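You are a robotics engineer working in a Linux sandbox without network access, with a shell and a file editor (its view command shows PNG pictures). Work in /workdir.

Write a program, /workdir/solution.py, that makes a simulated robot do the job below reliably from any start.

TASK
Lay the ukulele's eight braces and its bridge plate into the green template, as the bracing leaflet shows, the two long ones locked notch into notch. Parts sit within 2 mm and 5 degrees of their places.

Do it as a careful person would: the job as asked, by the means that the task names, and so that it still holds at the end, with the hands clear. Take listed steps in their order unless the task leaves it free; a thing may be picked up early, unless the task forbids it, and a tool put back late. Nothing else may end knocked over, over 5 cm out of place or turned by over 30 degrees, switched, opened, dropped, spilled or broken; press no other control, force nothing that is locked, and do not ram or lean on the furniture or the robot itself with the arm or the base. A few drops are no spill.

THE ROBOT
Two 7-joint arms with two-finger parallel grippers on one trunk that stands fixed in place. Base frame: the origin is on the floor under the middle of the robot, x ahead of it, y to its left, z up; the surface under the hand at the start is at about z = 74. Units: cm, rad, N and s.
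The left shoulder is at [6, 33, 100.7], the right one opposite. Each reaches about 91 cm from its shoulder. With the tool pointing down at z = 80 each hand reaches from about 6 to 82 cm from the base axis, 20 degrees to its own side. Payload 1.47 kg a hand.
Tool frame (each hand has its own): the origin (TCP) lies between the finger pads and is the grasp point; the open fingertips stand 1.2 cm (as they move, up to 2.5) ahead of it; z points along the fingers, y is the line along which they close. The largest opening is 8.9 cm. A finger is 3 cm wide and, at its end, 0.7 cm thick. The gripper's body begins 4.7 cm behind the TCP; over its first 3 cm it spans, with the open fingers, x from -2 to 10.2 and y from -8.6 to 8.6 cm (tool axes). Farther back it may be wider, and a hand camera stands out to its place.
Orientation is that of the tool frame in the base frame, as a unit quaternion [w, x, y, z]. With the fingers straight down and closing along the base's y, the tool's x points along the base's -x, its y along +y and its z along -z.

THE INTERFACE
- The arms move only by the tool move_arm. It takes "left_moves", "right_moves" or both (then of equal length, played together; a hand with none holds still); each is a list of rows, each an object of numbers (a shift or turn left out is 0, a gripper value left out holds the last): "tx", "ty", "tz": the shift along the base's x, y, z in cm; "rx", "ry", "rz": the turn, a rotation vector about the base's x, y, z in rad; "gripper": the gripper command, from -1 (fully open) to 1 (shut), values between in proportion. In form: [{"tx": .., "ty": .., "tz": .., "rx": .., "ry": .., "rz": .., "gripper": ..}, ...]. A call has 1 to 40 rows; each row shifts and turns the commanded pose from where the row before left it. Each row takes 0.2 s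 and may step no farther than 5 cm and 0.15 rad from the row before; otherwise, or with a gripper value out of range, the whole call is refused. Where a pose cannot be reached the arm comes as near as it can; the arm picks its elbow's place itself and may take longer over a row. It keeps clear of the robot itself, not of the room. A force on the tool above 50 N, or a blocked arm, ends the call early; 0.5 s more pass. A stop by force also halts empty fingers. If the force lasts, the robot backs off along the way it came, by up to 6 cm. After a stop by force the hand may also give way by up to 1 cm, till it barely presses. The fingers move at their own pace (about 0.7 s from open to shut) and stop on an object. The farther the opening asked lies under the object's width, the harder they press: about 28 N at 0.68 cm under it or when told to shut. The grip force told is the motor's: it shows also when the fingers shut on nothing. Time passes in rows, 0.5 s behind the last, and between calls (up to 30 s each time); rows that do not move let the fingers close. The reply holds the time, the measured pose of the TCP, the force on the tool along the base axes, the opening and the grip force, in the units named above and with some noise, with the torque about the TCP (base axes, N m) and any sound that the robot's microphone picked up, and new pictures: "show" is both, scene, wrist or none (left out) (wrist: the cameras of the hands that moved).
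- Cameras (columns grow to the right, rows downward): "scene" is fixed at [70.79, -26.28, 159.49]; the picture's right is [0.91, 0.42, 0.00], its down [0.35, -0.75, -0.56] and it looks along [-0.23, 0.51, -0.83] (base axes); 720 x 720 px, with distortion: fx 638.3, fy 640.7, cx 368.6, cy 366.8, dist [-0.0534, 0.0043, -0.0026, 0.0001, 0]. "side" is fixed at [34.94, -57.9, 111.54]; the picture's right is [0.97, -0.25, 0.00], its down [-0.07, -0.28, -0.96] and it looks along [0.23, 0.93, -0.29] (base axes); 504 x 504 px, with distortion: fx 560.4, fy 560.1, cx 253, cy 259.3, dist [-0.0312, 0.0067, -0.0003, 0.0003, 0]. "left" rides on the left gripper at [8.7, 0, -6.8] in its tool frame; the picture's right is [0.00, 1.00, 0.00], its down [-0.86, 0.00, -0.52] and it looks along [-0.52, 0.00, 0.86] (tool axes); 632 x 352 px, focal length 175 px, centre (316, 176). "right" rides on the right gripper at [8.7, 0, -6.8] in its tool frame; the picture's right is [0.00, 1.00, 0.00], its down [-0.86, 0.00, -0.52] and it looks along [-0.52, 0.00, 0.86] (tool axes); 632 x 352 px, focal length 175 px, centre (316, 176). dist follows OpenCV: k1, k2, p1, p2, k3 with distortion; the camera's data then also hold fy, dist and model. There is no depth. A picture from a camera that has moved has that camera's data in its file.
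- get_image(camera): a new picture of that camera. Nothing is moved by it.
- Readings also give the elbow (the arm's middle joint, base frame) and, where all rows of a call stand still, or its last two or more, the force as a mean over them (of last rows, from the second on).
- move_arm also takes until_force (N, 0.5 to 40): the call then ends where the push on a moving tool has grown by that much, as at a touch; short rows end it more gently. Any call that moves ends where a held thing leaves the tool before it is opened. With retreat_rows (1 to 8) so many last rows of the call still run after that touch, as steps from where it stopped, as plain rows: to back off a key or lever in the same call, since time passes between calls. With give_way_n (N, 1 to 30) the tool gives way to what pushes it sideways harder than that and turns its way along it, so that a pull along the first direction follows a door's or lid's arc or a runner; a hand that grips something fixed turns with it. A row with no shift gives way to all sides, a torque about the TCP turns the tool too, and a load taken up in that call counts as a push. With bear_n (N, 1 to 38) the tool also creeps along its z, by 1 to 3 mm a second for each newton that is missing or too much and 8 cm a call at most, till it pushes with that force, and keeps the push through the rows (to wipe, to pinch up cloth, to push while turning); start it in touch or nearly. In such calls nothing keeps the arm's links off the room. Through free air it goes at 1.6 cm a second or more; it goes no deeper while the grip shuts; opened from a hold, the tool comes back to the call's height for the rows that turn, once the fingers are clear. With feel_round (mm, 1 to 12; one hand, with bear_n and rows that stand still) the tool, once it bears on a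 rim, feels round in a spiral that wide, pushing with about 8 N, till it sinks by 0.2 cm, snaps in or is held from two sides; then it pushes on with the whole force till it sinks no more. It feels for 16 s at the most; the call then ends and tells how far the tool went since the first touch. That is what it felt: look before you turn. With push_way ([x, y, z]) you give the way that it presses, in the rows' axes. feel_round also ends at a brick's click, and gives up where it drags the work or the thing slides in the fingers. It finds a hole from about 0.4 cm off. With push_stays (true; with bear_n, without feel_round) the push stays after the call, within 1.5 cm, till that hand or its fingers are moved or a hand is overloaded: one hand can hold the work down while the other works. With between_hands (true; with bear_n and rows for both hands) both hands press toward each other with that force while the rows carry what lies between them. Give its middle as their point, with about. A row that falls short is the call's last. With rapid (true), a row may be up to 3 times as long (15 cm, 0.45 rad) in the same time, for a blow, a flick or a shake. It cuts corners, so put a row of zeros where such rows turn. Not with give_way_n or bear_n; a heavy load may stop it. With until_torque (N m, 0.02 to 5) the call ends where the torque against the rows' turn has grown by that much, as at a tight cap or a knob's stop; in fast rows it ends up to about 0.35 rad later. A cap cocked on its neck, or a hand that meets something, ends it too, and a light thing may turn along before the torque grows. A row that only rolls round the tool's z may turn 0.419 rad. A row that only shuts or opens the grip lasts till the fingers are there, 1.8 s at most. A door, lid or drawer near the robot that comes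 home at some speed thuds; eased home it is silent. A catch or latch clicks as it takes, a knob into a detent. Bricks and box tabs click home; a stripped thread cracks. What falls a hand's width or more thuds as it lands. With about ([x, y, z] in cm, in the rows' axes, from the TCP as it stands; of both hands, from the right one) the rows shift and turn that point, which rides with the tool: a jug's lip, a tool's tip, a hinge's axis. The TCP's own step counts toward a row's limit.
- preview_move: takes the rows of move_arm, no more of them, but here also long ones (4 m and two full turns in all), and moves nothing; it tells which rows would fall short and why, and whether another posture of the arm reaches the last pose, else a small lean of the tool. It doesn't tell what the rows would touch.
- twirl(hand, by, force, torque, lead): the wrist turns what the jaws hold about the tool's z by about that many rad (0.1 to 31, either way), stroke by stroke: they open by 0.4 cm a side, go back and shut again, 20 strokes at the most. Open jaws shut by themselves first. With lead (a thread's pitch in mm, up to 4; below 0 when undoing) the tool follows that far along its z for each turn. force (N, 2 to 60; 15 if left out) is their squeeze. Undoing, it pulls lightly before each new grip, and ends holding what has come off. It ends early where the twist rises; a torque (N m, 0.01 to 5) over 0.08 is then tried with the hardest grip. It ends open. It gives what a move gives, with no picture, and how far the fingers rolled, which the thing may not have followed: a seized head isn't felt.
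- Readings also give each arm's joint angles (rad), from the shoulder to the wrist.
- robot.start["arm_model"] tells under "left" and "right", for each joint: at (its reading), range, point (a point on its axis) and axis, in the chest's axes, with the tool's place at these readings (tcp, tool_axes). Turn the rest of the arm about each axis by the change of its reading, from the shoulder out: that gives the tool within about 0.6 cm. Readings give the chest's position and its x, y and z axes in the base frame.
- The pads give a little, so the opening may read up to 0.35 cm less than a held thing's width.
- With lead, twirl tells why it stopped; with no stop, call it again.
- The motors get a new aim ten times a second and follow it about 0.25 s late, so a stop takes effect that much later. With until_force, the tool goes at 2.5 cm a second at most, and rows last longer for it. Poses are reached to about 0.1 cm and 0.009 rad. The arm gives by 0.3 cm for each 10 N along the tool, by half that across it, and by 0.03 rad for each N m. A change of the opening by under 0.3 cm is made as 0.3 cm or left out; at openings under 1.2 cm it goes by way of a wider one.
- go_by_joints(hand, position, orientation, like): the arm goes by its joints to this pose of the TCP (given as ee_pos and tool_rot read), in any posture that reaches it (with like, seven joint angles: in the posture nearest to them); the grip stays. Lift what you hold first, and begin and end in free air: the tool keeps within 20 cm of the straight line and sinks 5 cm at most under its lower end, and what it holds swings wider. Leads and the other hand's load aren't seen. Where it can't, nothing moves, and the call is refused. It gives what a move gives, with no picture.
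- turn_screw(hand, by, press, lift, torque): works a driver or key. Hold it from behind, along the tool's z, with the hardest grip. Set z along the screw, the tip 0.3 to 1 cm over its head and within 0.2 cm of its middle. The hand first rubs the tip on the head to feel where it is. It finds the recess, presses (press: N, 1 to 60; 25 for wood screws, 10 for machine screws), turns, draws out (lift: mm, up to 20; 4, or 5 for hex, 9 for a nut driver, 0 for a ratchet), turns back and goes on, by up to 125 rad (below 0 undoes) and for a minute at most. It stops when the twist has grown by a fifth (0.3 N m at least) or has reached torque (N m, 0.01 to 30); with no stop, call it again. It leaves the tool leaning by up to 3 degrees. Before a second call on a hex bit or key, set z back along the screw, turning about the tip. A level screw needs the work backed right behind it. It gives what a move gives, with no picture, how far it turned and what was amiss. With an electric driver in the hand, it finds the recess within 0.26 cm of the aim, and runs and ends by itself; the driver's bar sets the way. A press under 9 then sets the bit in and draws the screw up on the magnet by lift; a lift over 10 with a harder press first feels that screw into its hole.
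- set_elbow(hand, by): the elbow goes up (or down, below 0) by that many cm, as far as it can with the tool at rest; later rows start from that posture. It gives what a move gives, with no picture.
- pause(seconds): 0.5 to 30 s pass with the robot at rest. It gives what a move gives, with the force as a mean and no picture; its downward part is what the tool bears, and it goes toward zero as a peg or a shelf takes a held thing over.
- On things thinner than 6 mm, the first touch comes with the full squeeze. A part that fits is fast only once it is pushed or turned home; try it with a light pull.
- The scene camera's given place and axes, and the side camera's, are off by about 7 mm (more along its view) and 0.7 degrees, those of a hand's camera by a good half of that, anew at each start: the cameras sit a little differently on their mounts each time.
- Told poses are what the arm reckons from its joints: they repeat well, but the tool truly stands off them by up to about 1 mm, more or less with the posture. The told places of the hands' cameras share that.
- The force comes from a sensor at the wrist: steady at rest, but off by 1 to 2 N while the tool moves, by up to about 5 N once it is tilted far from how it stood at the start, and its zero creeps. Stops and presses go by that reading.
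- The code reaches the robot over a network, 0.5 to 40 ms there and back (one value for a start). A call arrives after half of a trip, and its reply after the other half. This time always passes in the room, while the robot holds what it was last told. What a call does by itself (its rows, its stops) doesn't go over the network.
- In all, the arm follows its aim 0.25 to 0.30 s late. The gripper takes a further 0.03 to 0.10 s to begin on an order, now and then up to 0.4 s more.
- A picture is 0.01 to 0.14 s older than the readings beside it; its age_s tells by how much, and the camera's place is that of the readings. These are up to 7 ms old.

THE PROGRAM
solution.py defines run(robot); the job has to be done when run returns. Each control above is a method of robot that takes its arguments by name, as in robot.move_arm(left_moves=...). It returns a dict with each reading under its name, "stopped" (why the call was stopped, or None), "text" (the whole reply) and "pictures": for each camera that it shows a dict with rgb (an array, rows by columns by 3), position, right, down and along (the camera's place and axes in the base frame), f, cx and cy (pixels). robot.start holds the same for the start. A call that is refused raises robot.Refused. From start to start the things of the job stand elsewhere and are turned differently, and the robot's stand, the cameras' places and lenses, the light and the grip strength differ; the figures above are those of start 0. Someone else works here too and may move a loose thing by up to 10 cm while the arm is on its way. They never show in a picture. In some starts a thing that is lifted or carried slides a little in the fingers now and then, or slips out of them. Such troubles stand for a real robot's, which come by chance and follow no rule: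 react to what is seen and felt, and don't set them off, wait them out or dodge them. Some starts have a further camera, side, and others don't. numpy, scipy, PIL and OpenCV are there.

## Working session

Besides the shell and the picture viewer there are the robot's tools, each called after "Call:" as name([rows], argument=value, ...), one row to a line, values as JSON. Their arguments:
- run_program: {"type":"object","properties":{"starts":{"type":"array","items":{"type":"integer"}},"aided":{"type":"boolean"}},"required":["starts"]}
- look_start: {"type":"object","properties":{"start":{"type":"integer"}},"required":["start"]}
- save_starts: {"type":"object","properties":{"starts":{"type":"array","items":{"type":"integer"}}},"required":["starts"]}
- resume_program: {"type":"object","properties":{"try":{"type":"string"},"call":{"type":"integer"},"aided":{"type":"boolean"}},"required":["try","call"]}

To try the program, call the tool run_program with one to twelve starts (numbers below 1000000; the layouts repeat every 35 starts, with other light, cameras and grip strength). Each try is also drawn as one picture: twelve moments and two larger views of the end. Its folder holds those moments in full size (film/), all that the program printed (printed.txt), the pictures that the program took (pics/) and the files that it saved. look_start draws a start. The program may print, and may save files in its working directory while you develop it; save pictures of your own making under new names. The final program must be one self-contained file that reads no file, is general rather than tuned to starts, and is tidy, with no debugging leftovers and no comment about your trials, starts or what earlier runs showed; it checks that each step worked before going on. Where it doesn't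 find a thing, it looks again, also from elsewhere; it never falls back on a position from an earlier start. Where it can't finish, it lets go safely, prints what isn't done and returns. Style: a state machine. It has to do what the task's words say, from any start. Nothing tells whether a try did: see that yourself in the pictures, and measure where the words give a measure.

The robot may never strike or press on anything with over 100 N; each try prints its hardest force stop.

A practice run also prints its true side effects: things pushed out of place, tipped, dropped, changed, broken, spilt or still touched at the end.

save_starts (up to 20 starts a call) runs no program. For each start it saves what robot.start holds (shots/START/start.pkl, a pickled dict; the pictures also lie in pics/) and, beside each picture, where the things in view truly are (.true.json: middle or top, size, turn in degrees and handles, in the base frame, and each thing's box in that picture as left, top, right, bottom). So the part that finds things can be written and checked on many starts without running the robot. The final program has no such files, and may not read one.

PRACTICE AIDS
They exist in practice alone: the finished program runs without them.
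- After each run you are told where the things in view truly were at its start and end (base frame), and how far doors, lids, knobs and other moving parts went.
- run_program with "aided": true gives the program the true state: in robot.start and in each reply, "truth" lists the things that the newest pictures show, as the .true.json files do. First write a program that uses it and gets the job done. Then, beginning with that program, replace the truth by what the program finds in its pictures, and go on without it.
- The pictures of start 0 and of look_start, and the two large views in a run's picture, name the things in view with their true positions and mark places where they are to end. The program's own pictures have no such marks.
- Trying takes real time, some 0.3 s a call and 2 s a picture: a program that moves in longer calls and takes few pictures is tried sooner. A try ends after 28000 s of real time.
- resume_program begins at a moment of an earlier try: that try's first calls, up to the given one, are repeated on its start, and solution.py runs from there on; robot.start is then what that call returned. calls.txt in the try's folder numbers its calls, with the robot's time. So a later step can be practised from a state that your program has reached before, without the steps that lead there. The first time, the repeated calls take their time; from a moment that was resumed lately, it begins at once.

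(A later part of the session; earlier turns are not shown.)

```bash
cd /workdir; ls; ls src w; cat build.sh final.py; wc -l src/*.py; python3 w/sum.py 031 40
```

```text
build.sh
final.py
pics
runs
shots
solution.py
src
src_bak1
src_bak2
src_bak3
src_bak4
src_bak5
start0
w
src:
a_head.py
b_model.py
c_arm.py
d_view.py
dev_log.py
e_parts.py
f_room.py
g_plan.py
h_job.py
x_drag.py
x_drop.py
x_drop2.py
x_ins.py
x_inv.py
x_lock.py
x_probe.py
x_survey.py

w:
a.png
a.py
after.txt
al.py
b.png
ba.pkl
ba.py
before.txt
c.png
c2.py
calls.py
cam.py
d1.py
h1.py
he.py
lay.py
layouts.pkl
lib.py
m0.png
m1.png
m1.py
m2.png
m2.py
m3.png
mont.py
p1.py
p2.py
p3.py
pics.py
pl.py
pl2.py
pl3.py
pl4.py
q1.py
q2.py
q3.py
q4.py
q5.py
q6.py
q7.py
q8.py
q9.py
s.txt
s1.py
show.py
slips.py
sum.py
t1.py
t10.py
t11.py
t12.py
t2.py
t3.py
t4.py
t5.py
t6.py
t7.py
t8.py
t9.py
tr.py
xbase.py
#!/bin/sh
cd /workdir; cat src/[a-c]_*.py src/d_view.py src/[e-k]_*.py src/dev_log.py $1 > solution.py; python3 -c "import solution"
import glob,re
files=sorted(f for f in glob.glob('/workdir/src/[a-k]_*.py') if not f.endswith('dev_log.py'))
text='\n\n\n'.join(''.join(l for l in open(f) if not l.rstrip().endswith('# dev')).strip('\n') for f in files)+'\n'
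text=re.sub(r'\n{4,}','\n\n\n',text)
text=re.sub(r'\n{3}(?=    )','\n\n',text)
open('/workdir/solution.py','w').write(text)
    40 src/a_head.py
   160 src/b_model.py
   209 src/c_arm.py
   218 src/d_view.py
    86 src/dev_log.py
   341 src/e_parts.py
   104 src/f_room.py
   361 src/g_plan.py
   699 src/h_job.py
    34 src/x_drag.py
    22 src/x_drop.py
    17 src/x_drop2.py
    22 src/x_ins.py
    39 src/x_inv.py
    17 src/x_lock.py
    17 src/x_probe.py
    30 src/x_survey.py
  2416 total
== 031_start52 BAD [('transverse bar', ([60.9, 51.4, 74.8], 0.0, 0)), ('neck brace', ([40.3, 41.2, 74.4], 179.0, 0)), ('bridge plate', ([62.1, -2.9, 75.0], 5.0, 0)), ('long tone bar', ([38.3, 3.0, 74.6], -163.0, 0)), ('short tone bar', ([75.3, -6.6, 74.6], 82.0, 0)), ('finger brace', ([58.7, -13.1, 74.5], -105.0, 0)), ('finger brace', ([38.5, -4.8, 74.5], 33.0, 0))]
<set_> 
ERR lower cross brace 0.0
ok 
ERR upper cross brace 0.018
ok
== 031_start55 BAD [('transverse bar', ([58.3, 51.4, 74.8], 0.0, 0)), ('neck brace', ([54.5, 45.4, 74.4], -12.0, 0)), ('bridge plate', ([64.8, -7.9, 75.0], 34.0, 0)), ('long tone bar', ([45.3, 24.2, 74.6], 106.0, 0)), ('short tone bar', ([82.9, -4.6, 74.6], -155.0, 0)), ('finger brace', ([64.9, 3.0, 74.5], 9.0, 0)), ('finger brace', ([64.9, 3.0, 74.5], 9.0, 0))]
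ERR lower cross brace 0.0
ok 
ERR upper cross brace 0.018
A..R 0.01 -0.05 0.33 F1,-8,7 | W+0.18 R -0.01 -0.24 0.35 F0,-8,5 | W+0.18 R -0.04 -0.43 0.35 F1,-12,5 | W-0.54 R 0.01 0.15 0.34 F0,-4,5 | W-0.18 R 0.02 0.33 0.32 F-0,-2,5 | 
> 79 withdraw upper cros  <set_> PRESS -0.02
ok
== 031_start57 BAD [('transverse bar', ([76.7, 50.7, 74.8], 1.0, 0)), ('neck brace', ([60.5, 49.6, 74.4], -165.0, 0)), ('bridge plate', ([63.7, -7.4, 75.0], -9.0, 0)), ('long tone bar', ([57.6, 2.0, 74.6], 11.0, 0)), ('short tone bar', ([79.2, -3.5, 74.6], 117.0, 0)), ('finger brace', ([41.8, 7.1, 74.5], 179.0, 0)), ('finger brace', ([41.8, 7.1, 74.5], 179.0, 0))]
ERR lower cross brace 0.0
ok 
ERR upper cross brace 0.018
A..R -0.02 0.17 0.52 F0,-5,4 | W-0.18 ok
== 031_start59 BAD [('transverse bar', ([67.2, 50.4, 74.8], 1.0, 0)), ('neck brace', ([67.3, 46.0, 74.4], 4.0, 0)), ('bridge plate', ([66.0, -0.5, 75.0], 24.0, 0)), ('long tone bar', ([39.7, 4.8, 74.6], -91.0, 0)), ('short tone bar', ([44.8, 5.3, 74.6], -72.0, 0)), ('finger brace', ([56.3, 0.0, 74.5], 26.0, 0)), ('finger brace', ([56.3, 0.0, 74.5], 26.0, 0))]
ERR lower cross brace 0.0
ok 
ERR upper cross brace -0.022
A..R 0.16 0.03 1.41 F-1,-1,3 | W-0.18 R 0.16 0.14 1.33 F-0,2,3 | W-0.18 R 0.18 0.30 1.33 F-0,4,3 | W+0.54 R 0.14 -0.08 1.13 F-1,-0,2 | W+0.18 R 0.14 -0.20 1.08 F1,-3,4 | 
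> 74 withdraw upper cros  <set_> aside [ 0.05 -0.03  0.31] PRESS -0.04
ok
== 031_start62 BAD [('transverse bar', ([64.9, 55.4, 74.8], -7.0, 0)), ('neck brace', ([48.4, 52.5, 74.4], -30.0, 0)), ('bridge plate', ([67.2, -1.7, 75.0], 18.0, 0)), ('long tone bar', ([57.9, -4.2, 74.6], -109.0, 0)), ('short tone bar', ([50.2, 6.7, 74.6], 17.0, 0)), ('finger brace', ([81.8, 3.6, 74.5], 87.0, 0)), ('finger brace', ([41.3, 29.2, 74.5], -83.0, 0))]
ERR lower cross brace 0.0
STOP 47 insert row 2 (left hand): the held thing left the tool
 <drop> 
> 49 examine lower cros TRUE [62.9, 28.9, 76.6] -46.0 90 F FOUND stray lying [62.9 28.8 76.6] 134 1 0.96 
SEEN lower cr 0.1 -0.1 0.0 yaw-0 tilt 90;  <set_> 
> 66 examine lower cros POSTURES 0.55 0.89 0.34 0.32 PROP 0.01 0.90 TRUE [39.1, 16.6, 74.3] -46.0 90 F FOUND  lying [39.1 16.5 74.4] 135 0 0.87 
SEEN lower cr 0.1 0.0 -0.1 yaw-1 tilt 90; 
> 80 hand_over lower cros MET True 0.68 [-0.2  -0.38  1.15]  <set_> 
> 95 examine lower cros POSTURES 0.78 0.45 0.40 0.34 PROP 0.03 0.66 TRUE [45.2, -1.4, 74.7] 180.0 0 F F 
STOP 106 align row 23 (left hand): the held thing left the tool
 <drop> 
> 108 examine lower cros TRUE [63.3, 28.7, 76.6] -46.0 90 F FOUND stray lying [63.2 28.6 76.6] 134 1 0.96 
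SEEN lower cr 0.0 -0.2 0.0 yaw-0 tilt 90;  <set_> STOP 123 set_aside row 5 (left hand): the held thing left the tool
 <drop> 
> 125 examine lower cros TRUE [55.5, 24.8, 76.6] -46.0 90 F FOUND stray lying [55.5 24.7 76.6] 134 1 0.83 
SEEN lower cr 0.1 -0.0 -0.0 yaw-0 tilt 90;  <set_> 
> 144 examine lower cros POSTURES 0.52 0.89 0.34 0.32 PROP 0.03 0.90 TRUE [39.0, 16.6, 74.3] -46.0 90 F FOUND  lying [39.  16.6 74.4] 135 0 0.88 
SEEN lower cr 0.1 0.1 -0.1 yaw-1 tilt 90; 
> 164 hand_over lower cros MET True 0.68 [ 0.05 -0.35  0.51]  <set_> 
> 179 examine lower cros POSTURES 0.79 0.40 0.41 0.36 PROP 0.07 0.74 TRUE [45.3, -1.4, 74.7] -180.0 0 F F 
ok 
ERR upper cross brace -0.022
A..R 0.02 -0.22 1.28 F-1,-0,5 | W+0.18 R 0.01 -0.30 1.28 F-1,-1,3 | W+0.18 R 0.05 -0.33 0.83 F-0,-0,-0 | W-0.54 R 0.02 -0.07 0.56 F-0,2,3 | W-0.18 R 0.04 -0.04 0.58 F0,2,3 | 
> 227 withdraw upper cros  <set_> aside [0.1  0.02 0.52]  <set_> aside [-0.01 -0.05  0.58] PRESS -0.02
ok
== 031_start63 BAD [('transverse bar', ([50.4, 52.4, 74.8], 169.0, 0)), ('neck brace', ([66.6, 49.1, 74.4], 14.0, 0)), ('bridge plate', ([68.5, 0.2, 75.0], -31.0, 0)), ('long tone bar', ([53.9, -9.1, 74.6], -75.0, 0)), ('short tone bar', ([65.3, -12.9, 74.6], 172.0, 0)), ('finger brace', ([53.8, 1.0, 74.5], 13.0, 0)), ('finger brace', ([53.8, 1.0, 74.5], 13.0, 0))]
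ERR lower cross brace 0.0
ok  <set_> 
ERR upper cross brace 0.018
ok
```

```bash
cd /workdir; ls runs | tail -12; cat w/calls.py; python3 w/calls.py 031_start62 36 48 | cut -c1-260; python3 w/calls.py 031_start62 96 107 | cut -c1-260;  python3 w/calls.py 031_start62 112 124 | cut -c1-260
```

```text
030_start52
030_start55
030_start57
030_start59
030_start60
030_start62
031_start52
031_start55
031_start57
031_start59
031_start62
031_start63
import pickle,sys,numpy as np
log=pickle.load(open(f'/workdir/runs/{sys.argv[1]}/log.pkl','rb'))
for i in range(int(sys.argv[2]),min(len(log),int(sys.argv[3])+1)):
    n,k,o,t=log[i]; h='right' if ('right_moves' in k or k.get('hand')=='right') else 'left'
    rows=k.get(h+'_moves',[]); d=[round(sum(r.get(a,0) for r in rows),2) for a in('tx','ty','tz')]
    print(i,t,n[:2],h[0],o['time'],d,o[h+'_ee_pos'],'o',o[h+'_opening'],'f',o[h+'_ft_force'],*( [np.round(o[h+'_joint angles'],2).tolist()] if len(sys.argv)>4 else []),(o.get('stopped') or '')[24:70])
36 find_notch go l 85.4 [0, 0, 0] [57.85, 45.17, 88.37] o 0.0 f [0.1, 0.2, -0.2] 
37 find_notch mo l 87.1 [2.39, 7.49, -9.61] [60.18, 52.63, 78.8] o 0.0 f [0.1, 0.1, -0.1] 
38 approach mo l 88.6 [0.0, 0.0, 9.47] [60.27, 52.62, 88.32] o 0.0 f [0.2, 0.4, -0.4] 
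39 approach go l 89.3 [0, 0, 0] [60.26, 52.62, 88.29] o 0.0 f [0.1, 0.2, -0.2] 
40 approach mo l 93.3 [-9.32, -7.45, 0.0] [50.92, 45.05, 88.31] o 0.0 f [-0.2, 0.3, 0.3] 
41 approach mo l 95.7 [0.0, 18.17, -6.74] [50.94, 63.24, 81.52] o 1.48 f [0.3, -0.1, 0.0] 
42 take mo l 96.6 [-0.13, 0.01, -2.1] [50.85, 63.24, 79.55] o 1.48 f [0.1, 0.2, 0.2] 
43 take mo l 98.2 [0.0, 0.0, -2.4] [50.82, 63.26, 77.05] o 1.48 f [0.3, 0.0, -0.1] 
44 take mo l 99.3 [0, 0, 0] [50.82, 63.26, 77.06] o 0.68 f [0.3, 0.1, 0.4] 
45 take mo l 100.3 [0.0, 0.0, 2.0] [50.78, 63.22, 78.98] o 0.68 f [0.1, 0.0, -0.4] 
46 align mo l 103.3 [7.67, -29.18, 3.1] [58.49, 34.02, 82.15] o 0.68 f [-0.1, -0.1, -0.4] 
47 insert mo l 104.5 [-0.65, 0.04, -1.43] [57.81, 34.12, 80.7] o 0.0 f [-0.1, 0.3, 0.1] and): the held thing left the tool; the comman
48 dropped mo l 105.7 [0, 0, 0] [57.81, 34.12, 80.7] o 1.48 f [0.0, 0.0, -0.2] 
96 examine mo l 203.1 [0, 0, 0] [43.19, -1.37, 81.14] o 0.0 f [0.2, 0.4, -0.6] 
97 examine mo l 207.2 [1.91, 8.68, 7.87] [45.18, 7.3, 88.95] o 0.0 f [-0.1, 0.5, -0.4] 
98 examine mo l 209.7 [0.02, 4.44, -9.44] [45.16, 11.79, 79.46] o 0.0 f [-0.1, 0.4, 0.2] 
99 examine mo l 212.7 [-6.07, -15.98, 3.44] [39.09, -4.23, 82.93] o 0.0 f [0.1, 0.5, -0.1] 
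100 find_notch mo l 216.2 [6.06, 15.19, -3.16] [45.27, 11.01, 79.75] o 0.0 f [-0.1, 0.2, -0.1] 
101 approach mo l 220.4 [0.12, -12.33, 1.74] [45.35, -1.35, 81.54] o 1.88 f [0.4, 0.6, -0.3] 
102 take mo l 221.4 [-0.12, -0.03, -2.1] [45.26, -1.41, 79.49] o 1.88 f [0.1, 0.4, -0.4] 
103 take mo l 222.9 [0.0, 0.0, -2.4] [45.28, -1.37, 76.98] o 1.88 f [0.3, 0.4, -0.6] 
104 take mo l 224.1 [0, 0, 0] [45.28, -1.37, 76.98] o 0.68 f [0.0, 0.6, -0.2] 
105 take mo l 225.0 [0.0, 0.0, 2.0] [45.3, -1.35, 78.99] o 0.68 f [0.3, 0.9, -0.8] 
106 align mo l 229.9 [18.17, 30.77, 3.01] [63.44, 29.44, 82.08] o 0.0 f [-0.1, 0.4, -0.6] hand): the held thing left the tool; the comma
107 dropped mo l 231.1 [0, 0, 0] [63.45, 29.43, 82.1] o 1.88 f [0.2, 0.2, -0.6] 
112 examine mo l 239.5 [-6.09, -6.23, 0.0] [57.29, 23.28, 91.19] o 0.0 f [0.1, 0.8, -0.4] 
113 examine mo l 242.3 [12.47, 3.86, -6.0] [69.71, 27.16, 85.13] o 0.0 f [0.0, 0.4, -0.3] 
114 examine mo l 245.1 [-15.55, -7.05, -3.44] [54.15, 20.08, 81.75] o 0.0 f [-0.2, 0.0, -0.7] 
115 approach mo l 251.0 [8.94, 8.55, 1.45] [63.22, 28.62, 83.19] o 2.88 f [0.3, 0.4, -0.4] 
116 take mo l 252.1 [0.0, 0.0, -2.1] [63.17, 28.6, 81.11] o 2.88 f [-0.1, 0.2, -0.9] 
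117 take mo l 253.3 [0.0, 0.0, -1.4] [63.2, 28.61, 79.68] o 2.88 f [0.0, 0.5, -0.5] 
118 take mo l 256.1 [0.0, 0.0, -1.2] [63.21, 28.61, 78.77] o 2.88 f [-0.3, 0.3, -0.3] hand): the force on the tool changed by as muc
119 take mo l 257.2 [0, 0, 0] [63.22, 28.62, 78.79] o 1.52 f [0.2, 0.7, 0.0] 
120 take mo l 258.2 [0.0, 0.0, 2.0] [63.17, 28.68, 80.76] o 1.52 f [0.1, 0.6, -0.7] 
121 set_aside mo l 259.2 [0.0, 0.0, 0.87] [63.15, 28.62, 81.61] o 1.52 f [0.1, 0.5, -0.8] 
122 set_aside go l 260.3 [0, 0, 0] [63.19, 28.6, 81.63] o 1.52 f [-0.1, 0.4, -0.8] 
123 set_aside mo l 261.7 [-24.14, -12.05, -3.08] [48.35, 21.21, 81.6] o 0.0 f [-0.4, 0.7, -0.6] and): the held thing left the tool; the comman
124 dropped mo l 263.0 [0, 0, 0] [48.35, 21.2, 81.63] o 2.88 f [0.2, 0.4, -0.6] 
```

```bash
cd /workdir; cat src/a_head.py src/b_model.py src/c_arm.py
```

```text
"""Lays the ukulele's braces and bridge plate into the green template."""
from collections import Counter
from copy import copy
from dataclasses import dataclass, replace
from functools import lru_cache, partial
from itertools import product

import cv2
import numpy as np
from scipy.spatial.transform import Rotation

rad = np.radians
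UP = np.array([0.0, 0.0, 1.0])
DOWN = np.diag([-1.0, 1.0, -1.0])


def turn(vector):
    return Rotation.from_rotvec(vector).as_matrix()


def turn_of(matrix):
    return Rotation.from_matrix(matrix).as_rotvec()


def about_z(angle):
    return turn([0.0, 0.0, angle])


def wrap(angle, period=2 * np.pi):
    return (angle + period / 2) % period - period / 2


def unit(angle):
    return np.array([np.cos(angle), np.sin(angle)])


def at(xy, z):
    return np.array([xy[0], xy[1], z], float)


# ---------------------------------------------------------------- the kit
# Template frame: origin where the two long slots cross, v toward the neck, heights from its top.

SLOT_DEPTH = 0.38
SLOT_PLAY = 0.05               # on each side of a part
TEMPLATE_OVER_TABLE = 2.26
BOARD_OVER_TABLE = 1.6
BOARD = (-13.9, 13.9, -20.05, 17.7, 3.0)     # u from, to; v from, to; corner radius
# The template's edge: its distance from the origin every 10 degrees, from the neck round to the tail.
TEMPLATE_EDGE = (15.9, 16.0, 16.3, 15.9, 14.4, 11.9, 9.5, 8.3, 8.0, 8.2, 9.0, 10.7, 13.5, 16.1, 17.7, 18.4, 18.6, 18.5, 18.3)
NOTCH_AT = -2.0                # along a cross brace, from its middle


@dataclass(frozen=True)
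class Kind:
    name: str
    length: float
    width: float
    height: float
    end_height: float
    scallop: float             # length of each carved end
    grip_height: float         # of the fingertips over the part's underside
    short_side: float = 0.0    # of the trapezoid plate, which lies toward its +y
    notch: str = ""
    toppled: "Kind" = None     # the brace that this is, lying on its side with its top toward +y ...
    inverted: bool = False     # ... or upside down

    @property
    def standing(self):
        return self.toppled or self

    @property
    def handed(self):
        """Whether a half turn makes a difference."""
        return bool(self.notch or self.short_side or self.toppled)

    def top(self, s):
        rise = np.clip((self.length / 2 - np.abs(s)) / self.scallop, 0, 1)
        return self.end_height + (self.height - self.end_height) * rise ** 2

    def corners(self, play=0.0):
        a, b = self.length / 2 + play, self.width / 2 + play
        if self.short_side:
            return np.array([[-a - 1.4 * play, -b], [a + 1.4 * play, -b],
                             [self.short_side / 2 + 0.4 * play, b], [-self.short_side / 2 - 0.4 * play, b]])
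        return np.array([[-a, -b], [a, -b], [a, b], [-a, b]])


LOWER = Kind("lower cross brace", 21.0, 0.7, 1.5, 0.35, 3.5, 0.5, notch="top")
UPPER = Kind("upper cross brace", 21.0, 0.7, 1.5, 0.35, 3.5, 0.5, notch="under")
NECK = Kind("neck brace", 10.4, 1.4, 0.8, 0.45, 3.0, 0.33)
TRANSVERSE = Kind("transverse bar", 15.8, 0.9, 1.6, 0.4, 3.5, 0.5)
PLATE = Kind("bridge plate", 10.8, 2.4, 0.4, 0.4, 1.0, 0.0, short_side=6.0)
LONG_TONE = Kind("long tone bar", 14.0, 0.6, 1.3, 0.4, 3.2, 0.5)
SHORT_TONE = Kind("short tone bar", 10.0, 0.6, 1.2, 0.4, 3.2, 0.5)
FINGER = Kind("finger brace", 3.6, 0.6, 1.0, 0.45, 1.35, 0.42)
REST = Kind("plate rest", 5.4, 4.0, 0.8, 0.8, 1.0, 0.0)


@lru_cache(None)
def postures(kind):
    """A part standing and, if it is a brace, on its side and upside down."""
    if kind is PLATE:
        return (kind,)
    name, length, width, height = kind.name, kind.length, kind.width, kind.height
    return (kind, Kind(name, length, height, width, width, kind.scallop, 0.1, toppled=kind),
            Kind(name, length, width, height, height, kind.scallop, 0.2, toppled=kind, inverted=True))


@dataclass(frozen=True)
class Slot:
    kind: Kind
    u: float
    v: float
    angle: float
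    side: int = 1              # the wall, along the part's y, that the part is laid against

    def corners(self):
        return self.kind.corners(SLOT_PLAY) @ about_z(self.angle)[:2, :2].T + [self.u, self.v]


SLOTS = (                      # in the leaflet's order
    Slot(LOWER, 1.414, -1.414, rad(-45), side=-1),
    Slot(UPPER, -1.414, -1.414, rad(225)),
    Slot(NECK, 0.0, 13.66, 0.0),
    Slot(TRANSVERSE, 0.0, 10.96, 0.0),
    Slot(PLATE, 0.0, -5.786, 0.0),
    Slot(LONG_TONE, -0.4, -10.97, rad(-14)),
    Slot(SHORT_TONE, -0.6, -14.37, rad(-14)),
    Slot(FINGER, 7.43, -3.79, rad(225)),
    Slot(FINGER, -7.43, -3.79, rad(-45)),
)


@dataclass
class Frame:
    """A place and axes in the base frame."""
    origin: np.ndarray
    axes: np.ndarray

    @staticmethod
    def level(xy, z, yaw):
        return Frame(at(xy, z), about_z(yaw))

    @property
    def yaw(self):
        return float(np.arctan2(self.axes[1, 0], self.axes[0, 0]))

    def out(self, points):
        return points @ self.axes.T + self.origin

    def into(self, points):
        return (points - self.origin) @ self.axes

    def then(self, inner):
        return Frame(self.out(inner.origin), self.axes @ inner.axes)

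    def relative(self, other):
        return Frame(self.into(other.origin), self.axes.T @ other.axes)

    def inverse(self):
        return Frame(-self.origin @ self.axes, self.axes.T)

    def nudged(self, six):
        return self.then(Frame(np.array(six[:3], float), turn(six[3:])))

    def half_turned(self):
        return self.nudged([0, 0, 0, 0, 0, np.pi])


def rim(corners, spacing, margin=0.0):
    """Points along a polygon's sides, with the outward normals there."""
    points, normals = [], []
    for a, b in zip(corners, np.roll(corners, -1, axis=0)):
        length = np.linalg.norm(b - a)
        d = (b - a) / length
        s = np.linspace(margin, length - margin, max(3, int(length / spacing)))
        points.append(a + s[:, None] * d)
        normals.append(np.tile([d[1], -d[0]], (len(s), 1)))
    return np.vstack(points), np.vstack(normals)


def outside(corners, points):
    """Distance of points outside a convex polygon (less at its corners, below 0 within)."""
    d = np.roll(corners, -1, axis=0) - corners
    normals = np.stack([d[:, 1], -d[:, 0]], 1) / np.linalg.norm(d, axis=1)[:, None]
    return (points[..., :2] @ normals.T - np.sum(corners * normals, 1)).max(-1)


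def outside_board(template, points):
    u0, u1, v0, v1, radius = BOARD
    q = template.into(points)[..., :2] - [(u0 + u1) / 2, (v0 + v1) / 2]
    q = np.abs(q) - [(u1 - u0) / 2 - radius, (v1 - v0) / 2 - radius]
    return np.linalg.norm(np.maximum(q, 0), axis=-1) + np.minimum(q.max(-1), 0) - radius


def flat(points, z=0.0):
    return np.concatenate([points, np.broadcast_to(np.asarray(z, float), points.shape[:-1])[..., None]], -1)


# ---------------------------------------------------------------- the arms

SHOULDER = {"left": np.array([6.0, 33.0, 100.7]), "right": np.array([6.0, -33.0, 100.7])}
WRIST_MIDDLE = -np.pi          # tool yaw less the arm's heading, with the last joint at zero
WRIST_RANGE = rad(155)
CAMERA_ON_TOOL = np.array([8.7, 0.0, -6.8])
GIVE = 0.03                    # cm for each N along the tool
ARM_REACH = 64.0               # shoulder to wrist joint, not quite stretched


def heading(hand, p):
    return np.arctan2(p[1] - SHOULDER[hand][1], p[0] - SHOULDER[hand][0])


def wound(hand, p, yaw):
    """The same yaw, in the winding that the last joint allows at p."""
    middle = heading(hand, p) + WRIST_MIDDLE
    return middle + wrap(yaw - middle)


def attitude(yaw, tilt=(0.0, 0.0)):
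    """Tool axes for a yaw and a lean (about the tool's x and y) off straight down."""
    return about_z(yaw) @ DOWN @ turn([tilt[0], tilt[1], 0.0])


def yaw_and_tilt(axes):
    lean = np.cross(-UP, axes[:, 2])
    lean *= np.arccos(np.clip(-axes[2, 2], -1, 1)) / max(np.linalg.norm(lean), 1e-9)
    upright = turn(-lean) @ axes
    return np.arctan2(-upright[1, 0], -upright[0, 0]), (upright.T @ lean)[:2]


def pose_of(frame):
    return (frame.origin, *yaw_and_tilt(frame.axes))


def between(a, b, t):
    """The pose at that share of the way from a to b. The lean changes evenly in the base's axes."""
    p, yaw = (u + t * (v - u) for u, v in zip(a[:2], b[:2]))
    leans = [attitude(pose[1])[:, :2] @ pose[2] for pose in (a, b)]
    return p, yaw, (leans[0] + t * (leans[1] - leans[0])) @ attitude(yaw)[:, :2]


def in_reach(hand, p, yaw, tilt=(0.0, 0.0), slack=0.0):
    if abs(wrap(yaw - heading(hand, p) - WRIST_MIDDLE)) > WRIST_RANGE:
        return False
    axis = attitude(yaw, tilt)[:, 2]
    flange = p - 24.7 * axis - SHOULDER[hand]
    across = flange - (flange @ axis) * axis
    wrist = flange - 7.6 * across / np.linalg.norm(across)
    span = np.linalg.norm(wrist)
    if not 28.0 < span < ARM_REACH + slack:
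        return False
    rise = np.arcsin(wrist[2] / span) + np.arccos(min(1.0, (span ** 2 - 346) / (59.5 * span)))
    return np.cos(rise) > -0.2                   # the upper arm does not lean far back


def grip_for(opening):
    return float(np.clip(1.0 - opening / 4.44, -1.0, 1.0))


def tip_ahead(opening):
    """How far the fingertips stand ahead of the TCP."""
    return float(np.interp(opening, [0, 1.1, 1.8, 2.6, 4.4, 8.9], [2.43, 2.50, 2.53, 2.51, 2.36, 1.22]))


class Slipped(Exception):
    """The held part has left the fingers."""


class Arm:
    """One arm, moved to absolute poses. Keeps track of the commanded pose."""

    def __init__(self, robot, hand):
        self.robot, self.hand = robot, hand
        self.held = None               # the part in the fingers, in the tool frame
        self.camera_error = np.zeros(6)
        self.white_balance = np.ones(3, np.float32)
        self.read(robot.start)
        self.resync()

    def read(self, reply):
        self.reply = reply
        w, x, y, z = reply[self.hand + "_tool_rot"]
        self.R = Rotation.from_quat([x, y, z, w]).as_matrix()
        self.p = np.array(reply[self.hand + "_ee_pos"], float)
        self.force = np.array(reply.get(self.hand + "_mean force", reply[self.hand + "_ft_force"]), float)
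        self.opening = reply[self.hand + "_opening"]
        self.joints = np.array(reply[self.hand + "_joint angles"], float)

    def resync(self):
        """Takes the measured pose as the commanded one."""
        yaw, self.tilt = yaw_and_tilt(self.R)
        self.aim, self.yaw = self.p.copy(), wound(self.hand, self.p, yaw)

    @property
    def frame(self):
        return Frame(self.p, self.R)

    @property
    def pose(self):
        return self.aim, self.yaw, self.tilt

    def rows(self, p, yaw, tilt, step):
        swing = np.hypot(yaw - self.yaw, np.linalg.norm(attitude(yaw, tilt)[:, 2] - attitude(self.yaw, self.tilt)[:, 2]))
        n = max(1, int(np.ceil(max(np.linalg.norm(p - self.aim) / step, swing / 0.12))))
        while True:
            axes = [attitude(*between(self.pose, (p, yaw, tilt), t)[1:]) for t in np.linspace(0, 1, n + 1)]
            turns = [turn_of(b @ a.T) for a, b in zip(axes, axes[1:])]
            if np.linalg.norm(turns, axis=1).max() < 0.145:
                break
            n += 1
        keys = ("tx", "ty", "tz", "rx", "ry", "rz")
        rows = [dict(zip(keys, map(float, np.r_[(p - self.aim) / n, by]))) for by in turns]
        self.aim, self.yaw, self.tilt = p, yaw, tilt
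        return rows

    def send(self, rows, **options):
        """Plays the rows. False where the move was stopped on its way."""
        for first in range(0, len(rows), 40):
            last = first + 40 >= len(rows)
            extra = {k: v for k, v in options.items() if last or k != "show"}
            self.read(self.robot.move_arm(**{self.hand + "_moves": rows[first:first + 40]}, **extra))
            if self.held and (self.opening < 0.2 or "left the tool" in (self.reply["stopped"] or "")):
                self.resync()
                raise Slipped
            if self.reply["stopped"] or "out of reach" in self.reply["text"]:
                aim = self.pose
                self.resync()
                if "on the row's line" in self.reply["text"]:
                    way = np.array([rows[0][key] for key in ("tx", "ty", "tz")])
                    self.aim, self.yaw, self.tilt = aim[0] + way * (way @ (self.p - aim[0])) / (way @ way), *aim[1:]
                    if "bear_n" in options:
                        self.aim[2] = self.p[2]
                return False
        if "bear_n" in options:
            self.aim[2] = self.p[2] - GIVE * options["bear_n"]
        return True

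    def off_aim(self):
        """How far the tool stands from its commanded pose, as the shift of a point 12 cm out."""
        return max(np.linalg.norm(self.p - self.aim), 12 * np.linalg.norm(turn_of(self.R.T @ attitude(self.yaw, self.tilt))))

    def move(self, *poses, step=4.0, opening=None, rest=0, **options):
        """Goes through poses (position, yaw, tilt); what a pose leaves out stays."""
        rows = []
        for pose in poses:
            p, yaw, tilt = (tuple(pose) + (None, None))[:3]
            p = np.array(p, float)
            rows += self.rows(p, self.yaw if yaw is None else wound(self.hand, p, yaw),
                              self.tilt if tilt is None else np.array(tilt, float), step)
        rows += [{} for _ in range(rest)]
        if opening is not None:
            rows[0]["gripper"] = grip_for(opening)
        return self.send(rows, **options)

    def shift(self, by, **options):
        return self.move((self.aim + by,), **options)

    def set_opening(self, opening):
        rows = [{"gripper": grip_for(opening)}, {}]
        if not self.send(rows):                  # a stop halts the fingers on their way
            self.send(rows)

    def let_go(self, gap):
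        width, self.held = max(self.held.kind.width, self.opening), None
        self.set_opening(width + 2 * gap)

    def back_off(self, by):
        return self.shift(-by * self.R[:, 2], step=2.5)

    def feel(self, way, force=2.5, step=0.12, **options):
        """Moves slowly that way. True if it met something."""
        if not self.shift(way, step=step, until_force=force, **options):
            return True
        way = way / np.linalg.norm(way)
        short = (self.aim - self.p) @ way
        if short > 0.25:
            self.aim = self.aim - short * way
        return short > 0.25

    def slide(self, way, usual, **options):
        """Feels along that way for a wall. A stop well short of the usual distance is tried again."""
        start, length = self.p, np.linalg.norm(way)
        if not self.feel(way, step=0.08, **options):
            return False
        gone = (self.p - start) @ way / length
        return gone > 0.7 * usual or self.feel(way * (1 - gone / length), step=0.08, **options)

    def askew(self):
        return abs(self.joints[2]) > 0.25

    def set_posture(self, p, yaw, tilt=(0.0, 0.0)):
        """Goes to a pose by the joints, with the elbow upright and the wrist unwound."""
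        side = 1.0 if self.hand == "right" else -1.0
        twist = wrap(yaw - heading(self.hand, p) - WRIST_MIDDLE)
        like = [side * heading(self.hand, p), 0.1, 0.0, 1.9, 0.0, 1.1, -side * twist]
        x, y, z, w = Rotation.from_matrix(attitude(yaw, tilt)).as_quat()
        try:
            self.read(self.robot.go_by_joints(hand=self.hand, position=[float(v) for v in p],
                                              orientation=[float(v) for v in (w, x, y, z)],
                                              like=[float(v) for v in like]))
        except self.robot.Refused:
            return
        self.aim, self.yaw, self.tilt = np.array(p, float), wound(self.hand, p, yaw), np.array(tilt, float)
        if self.off_aim() > 0.3:
            self.resync()
```

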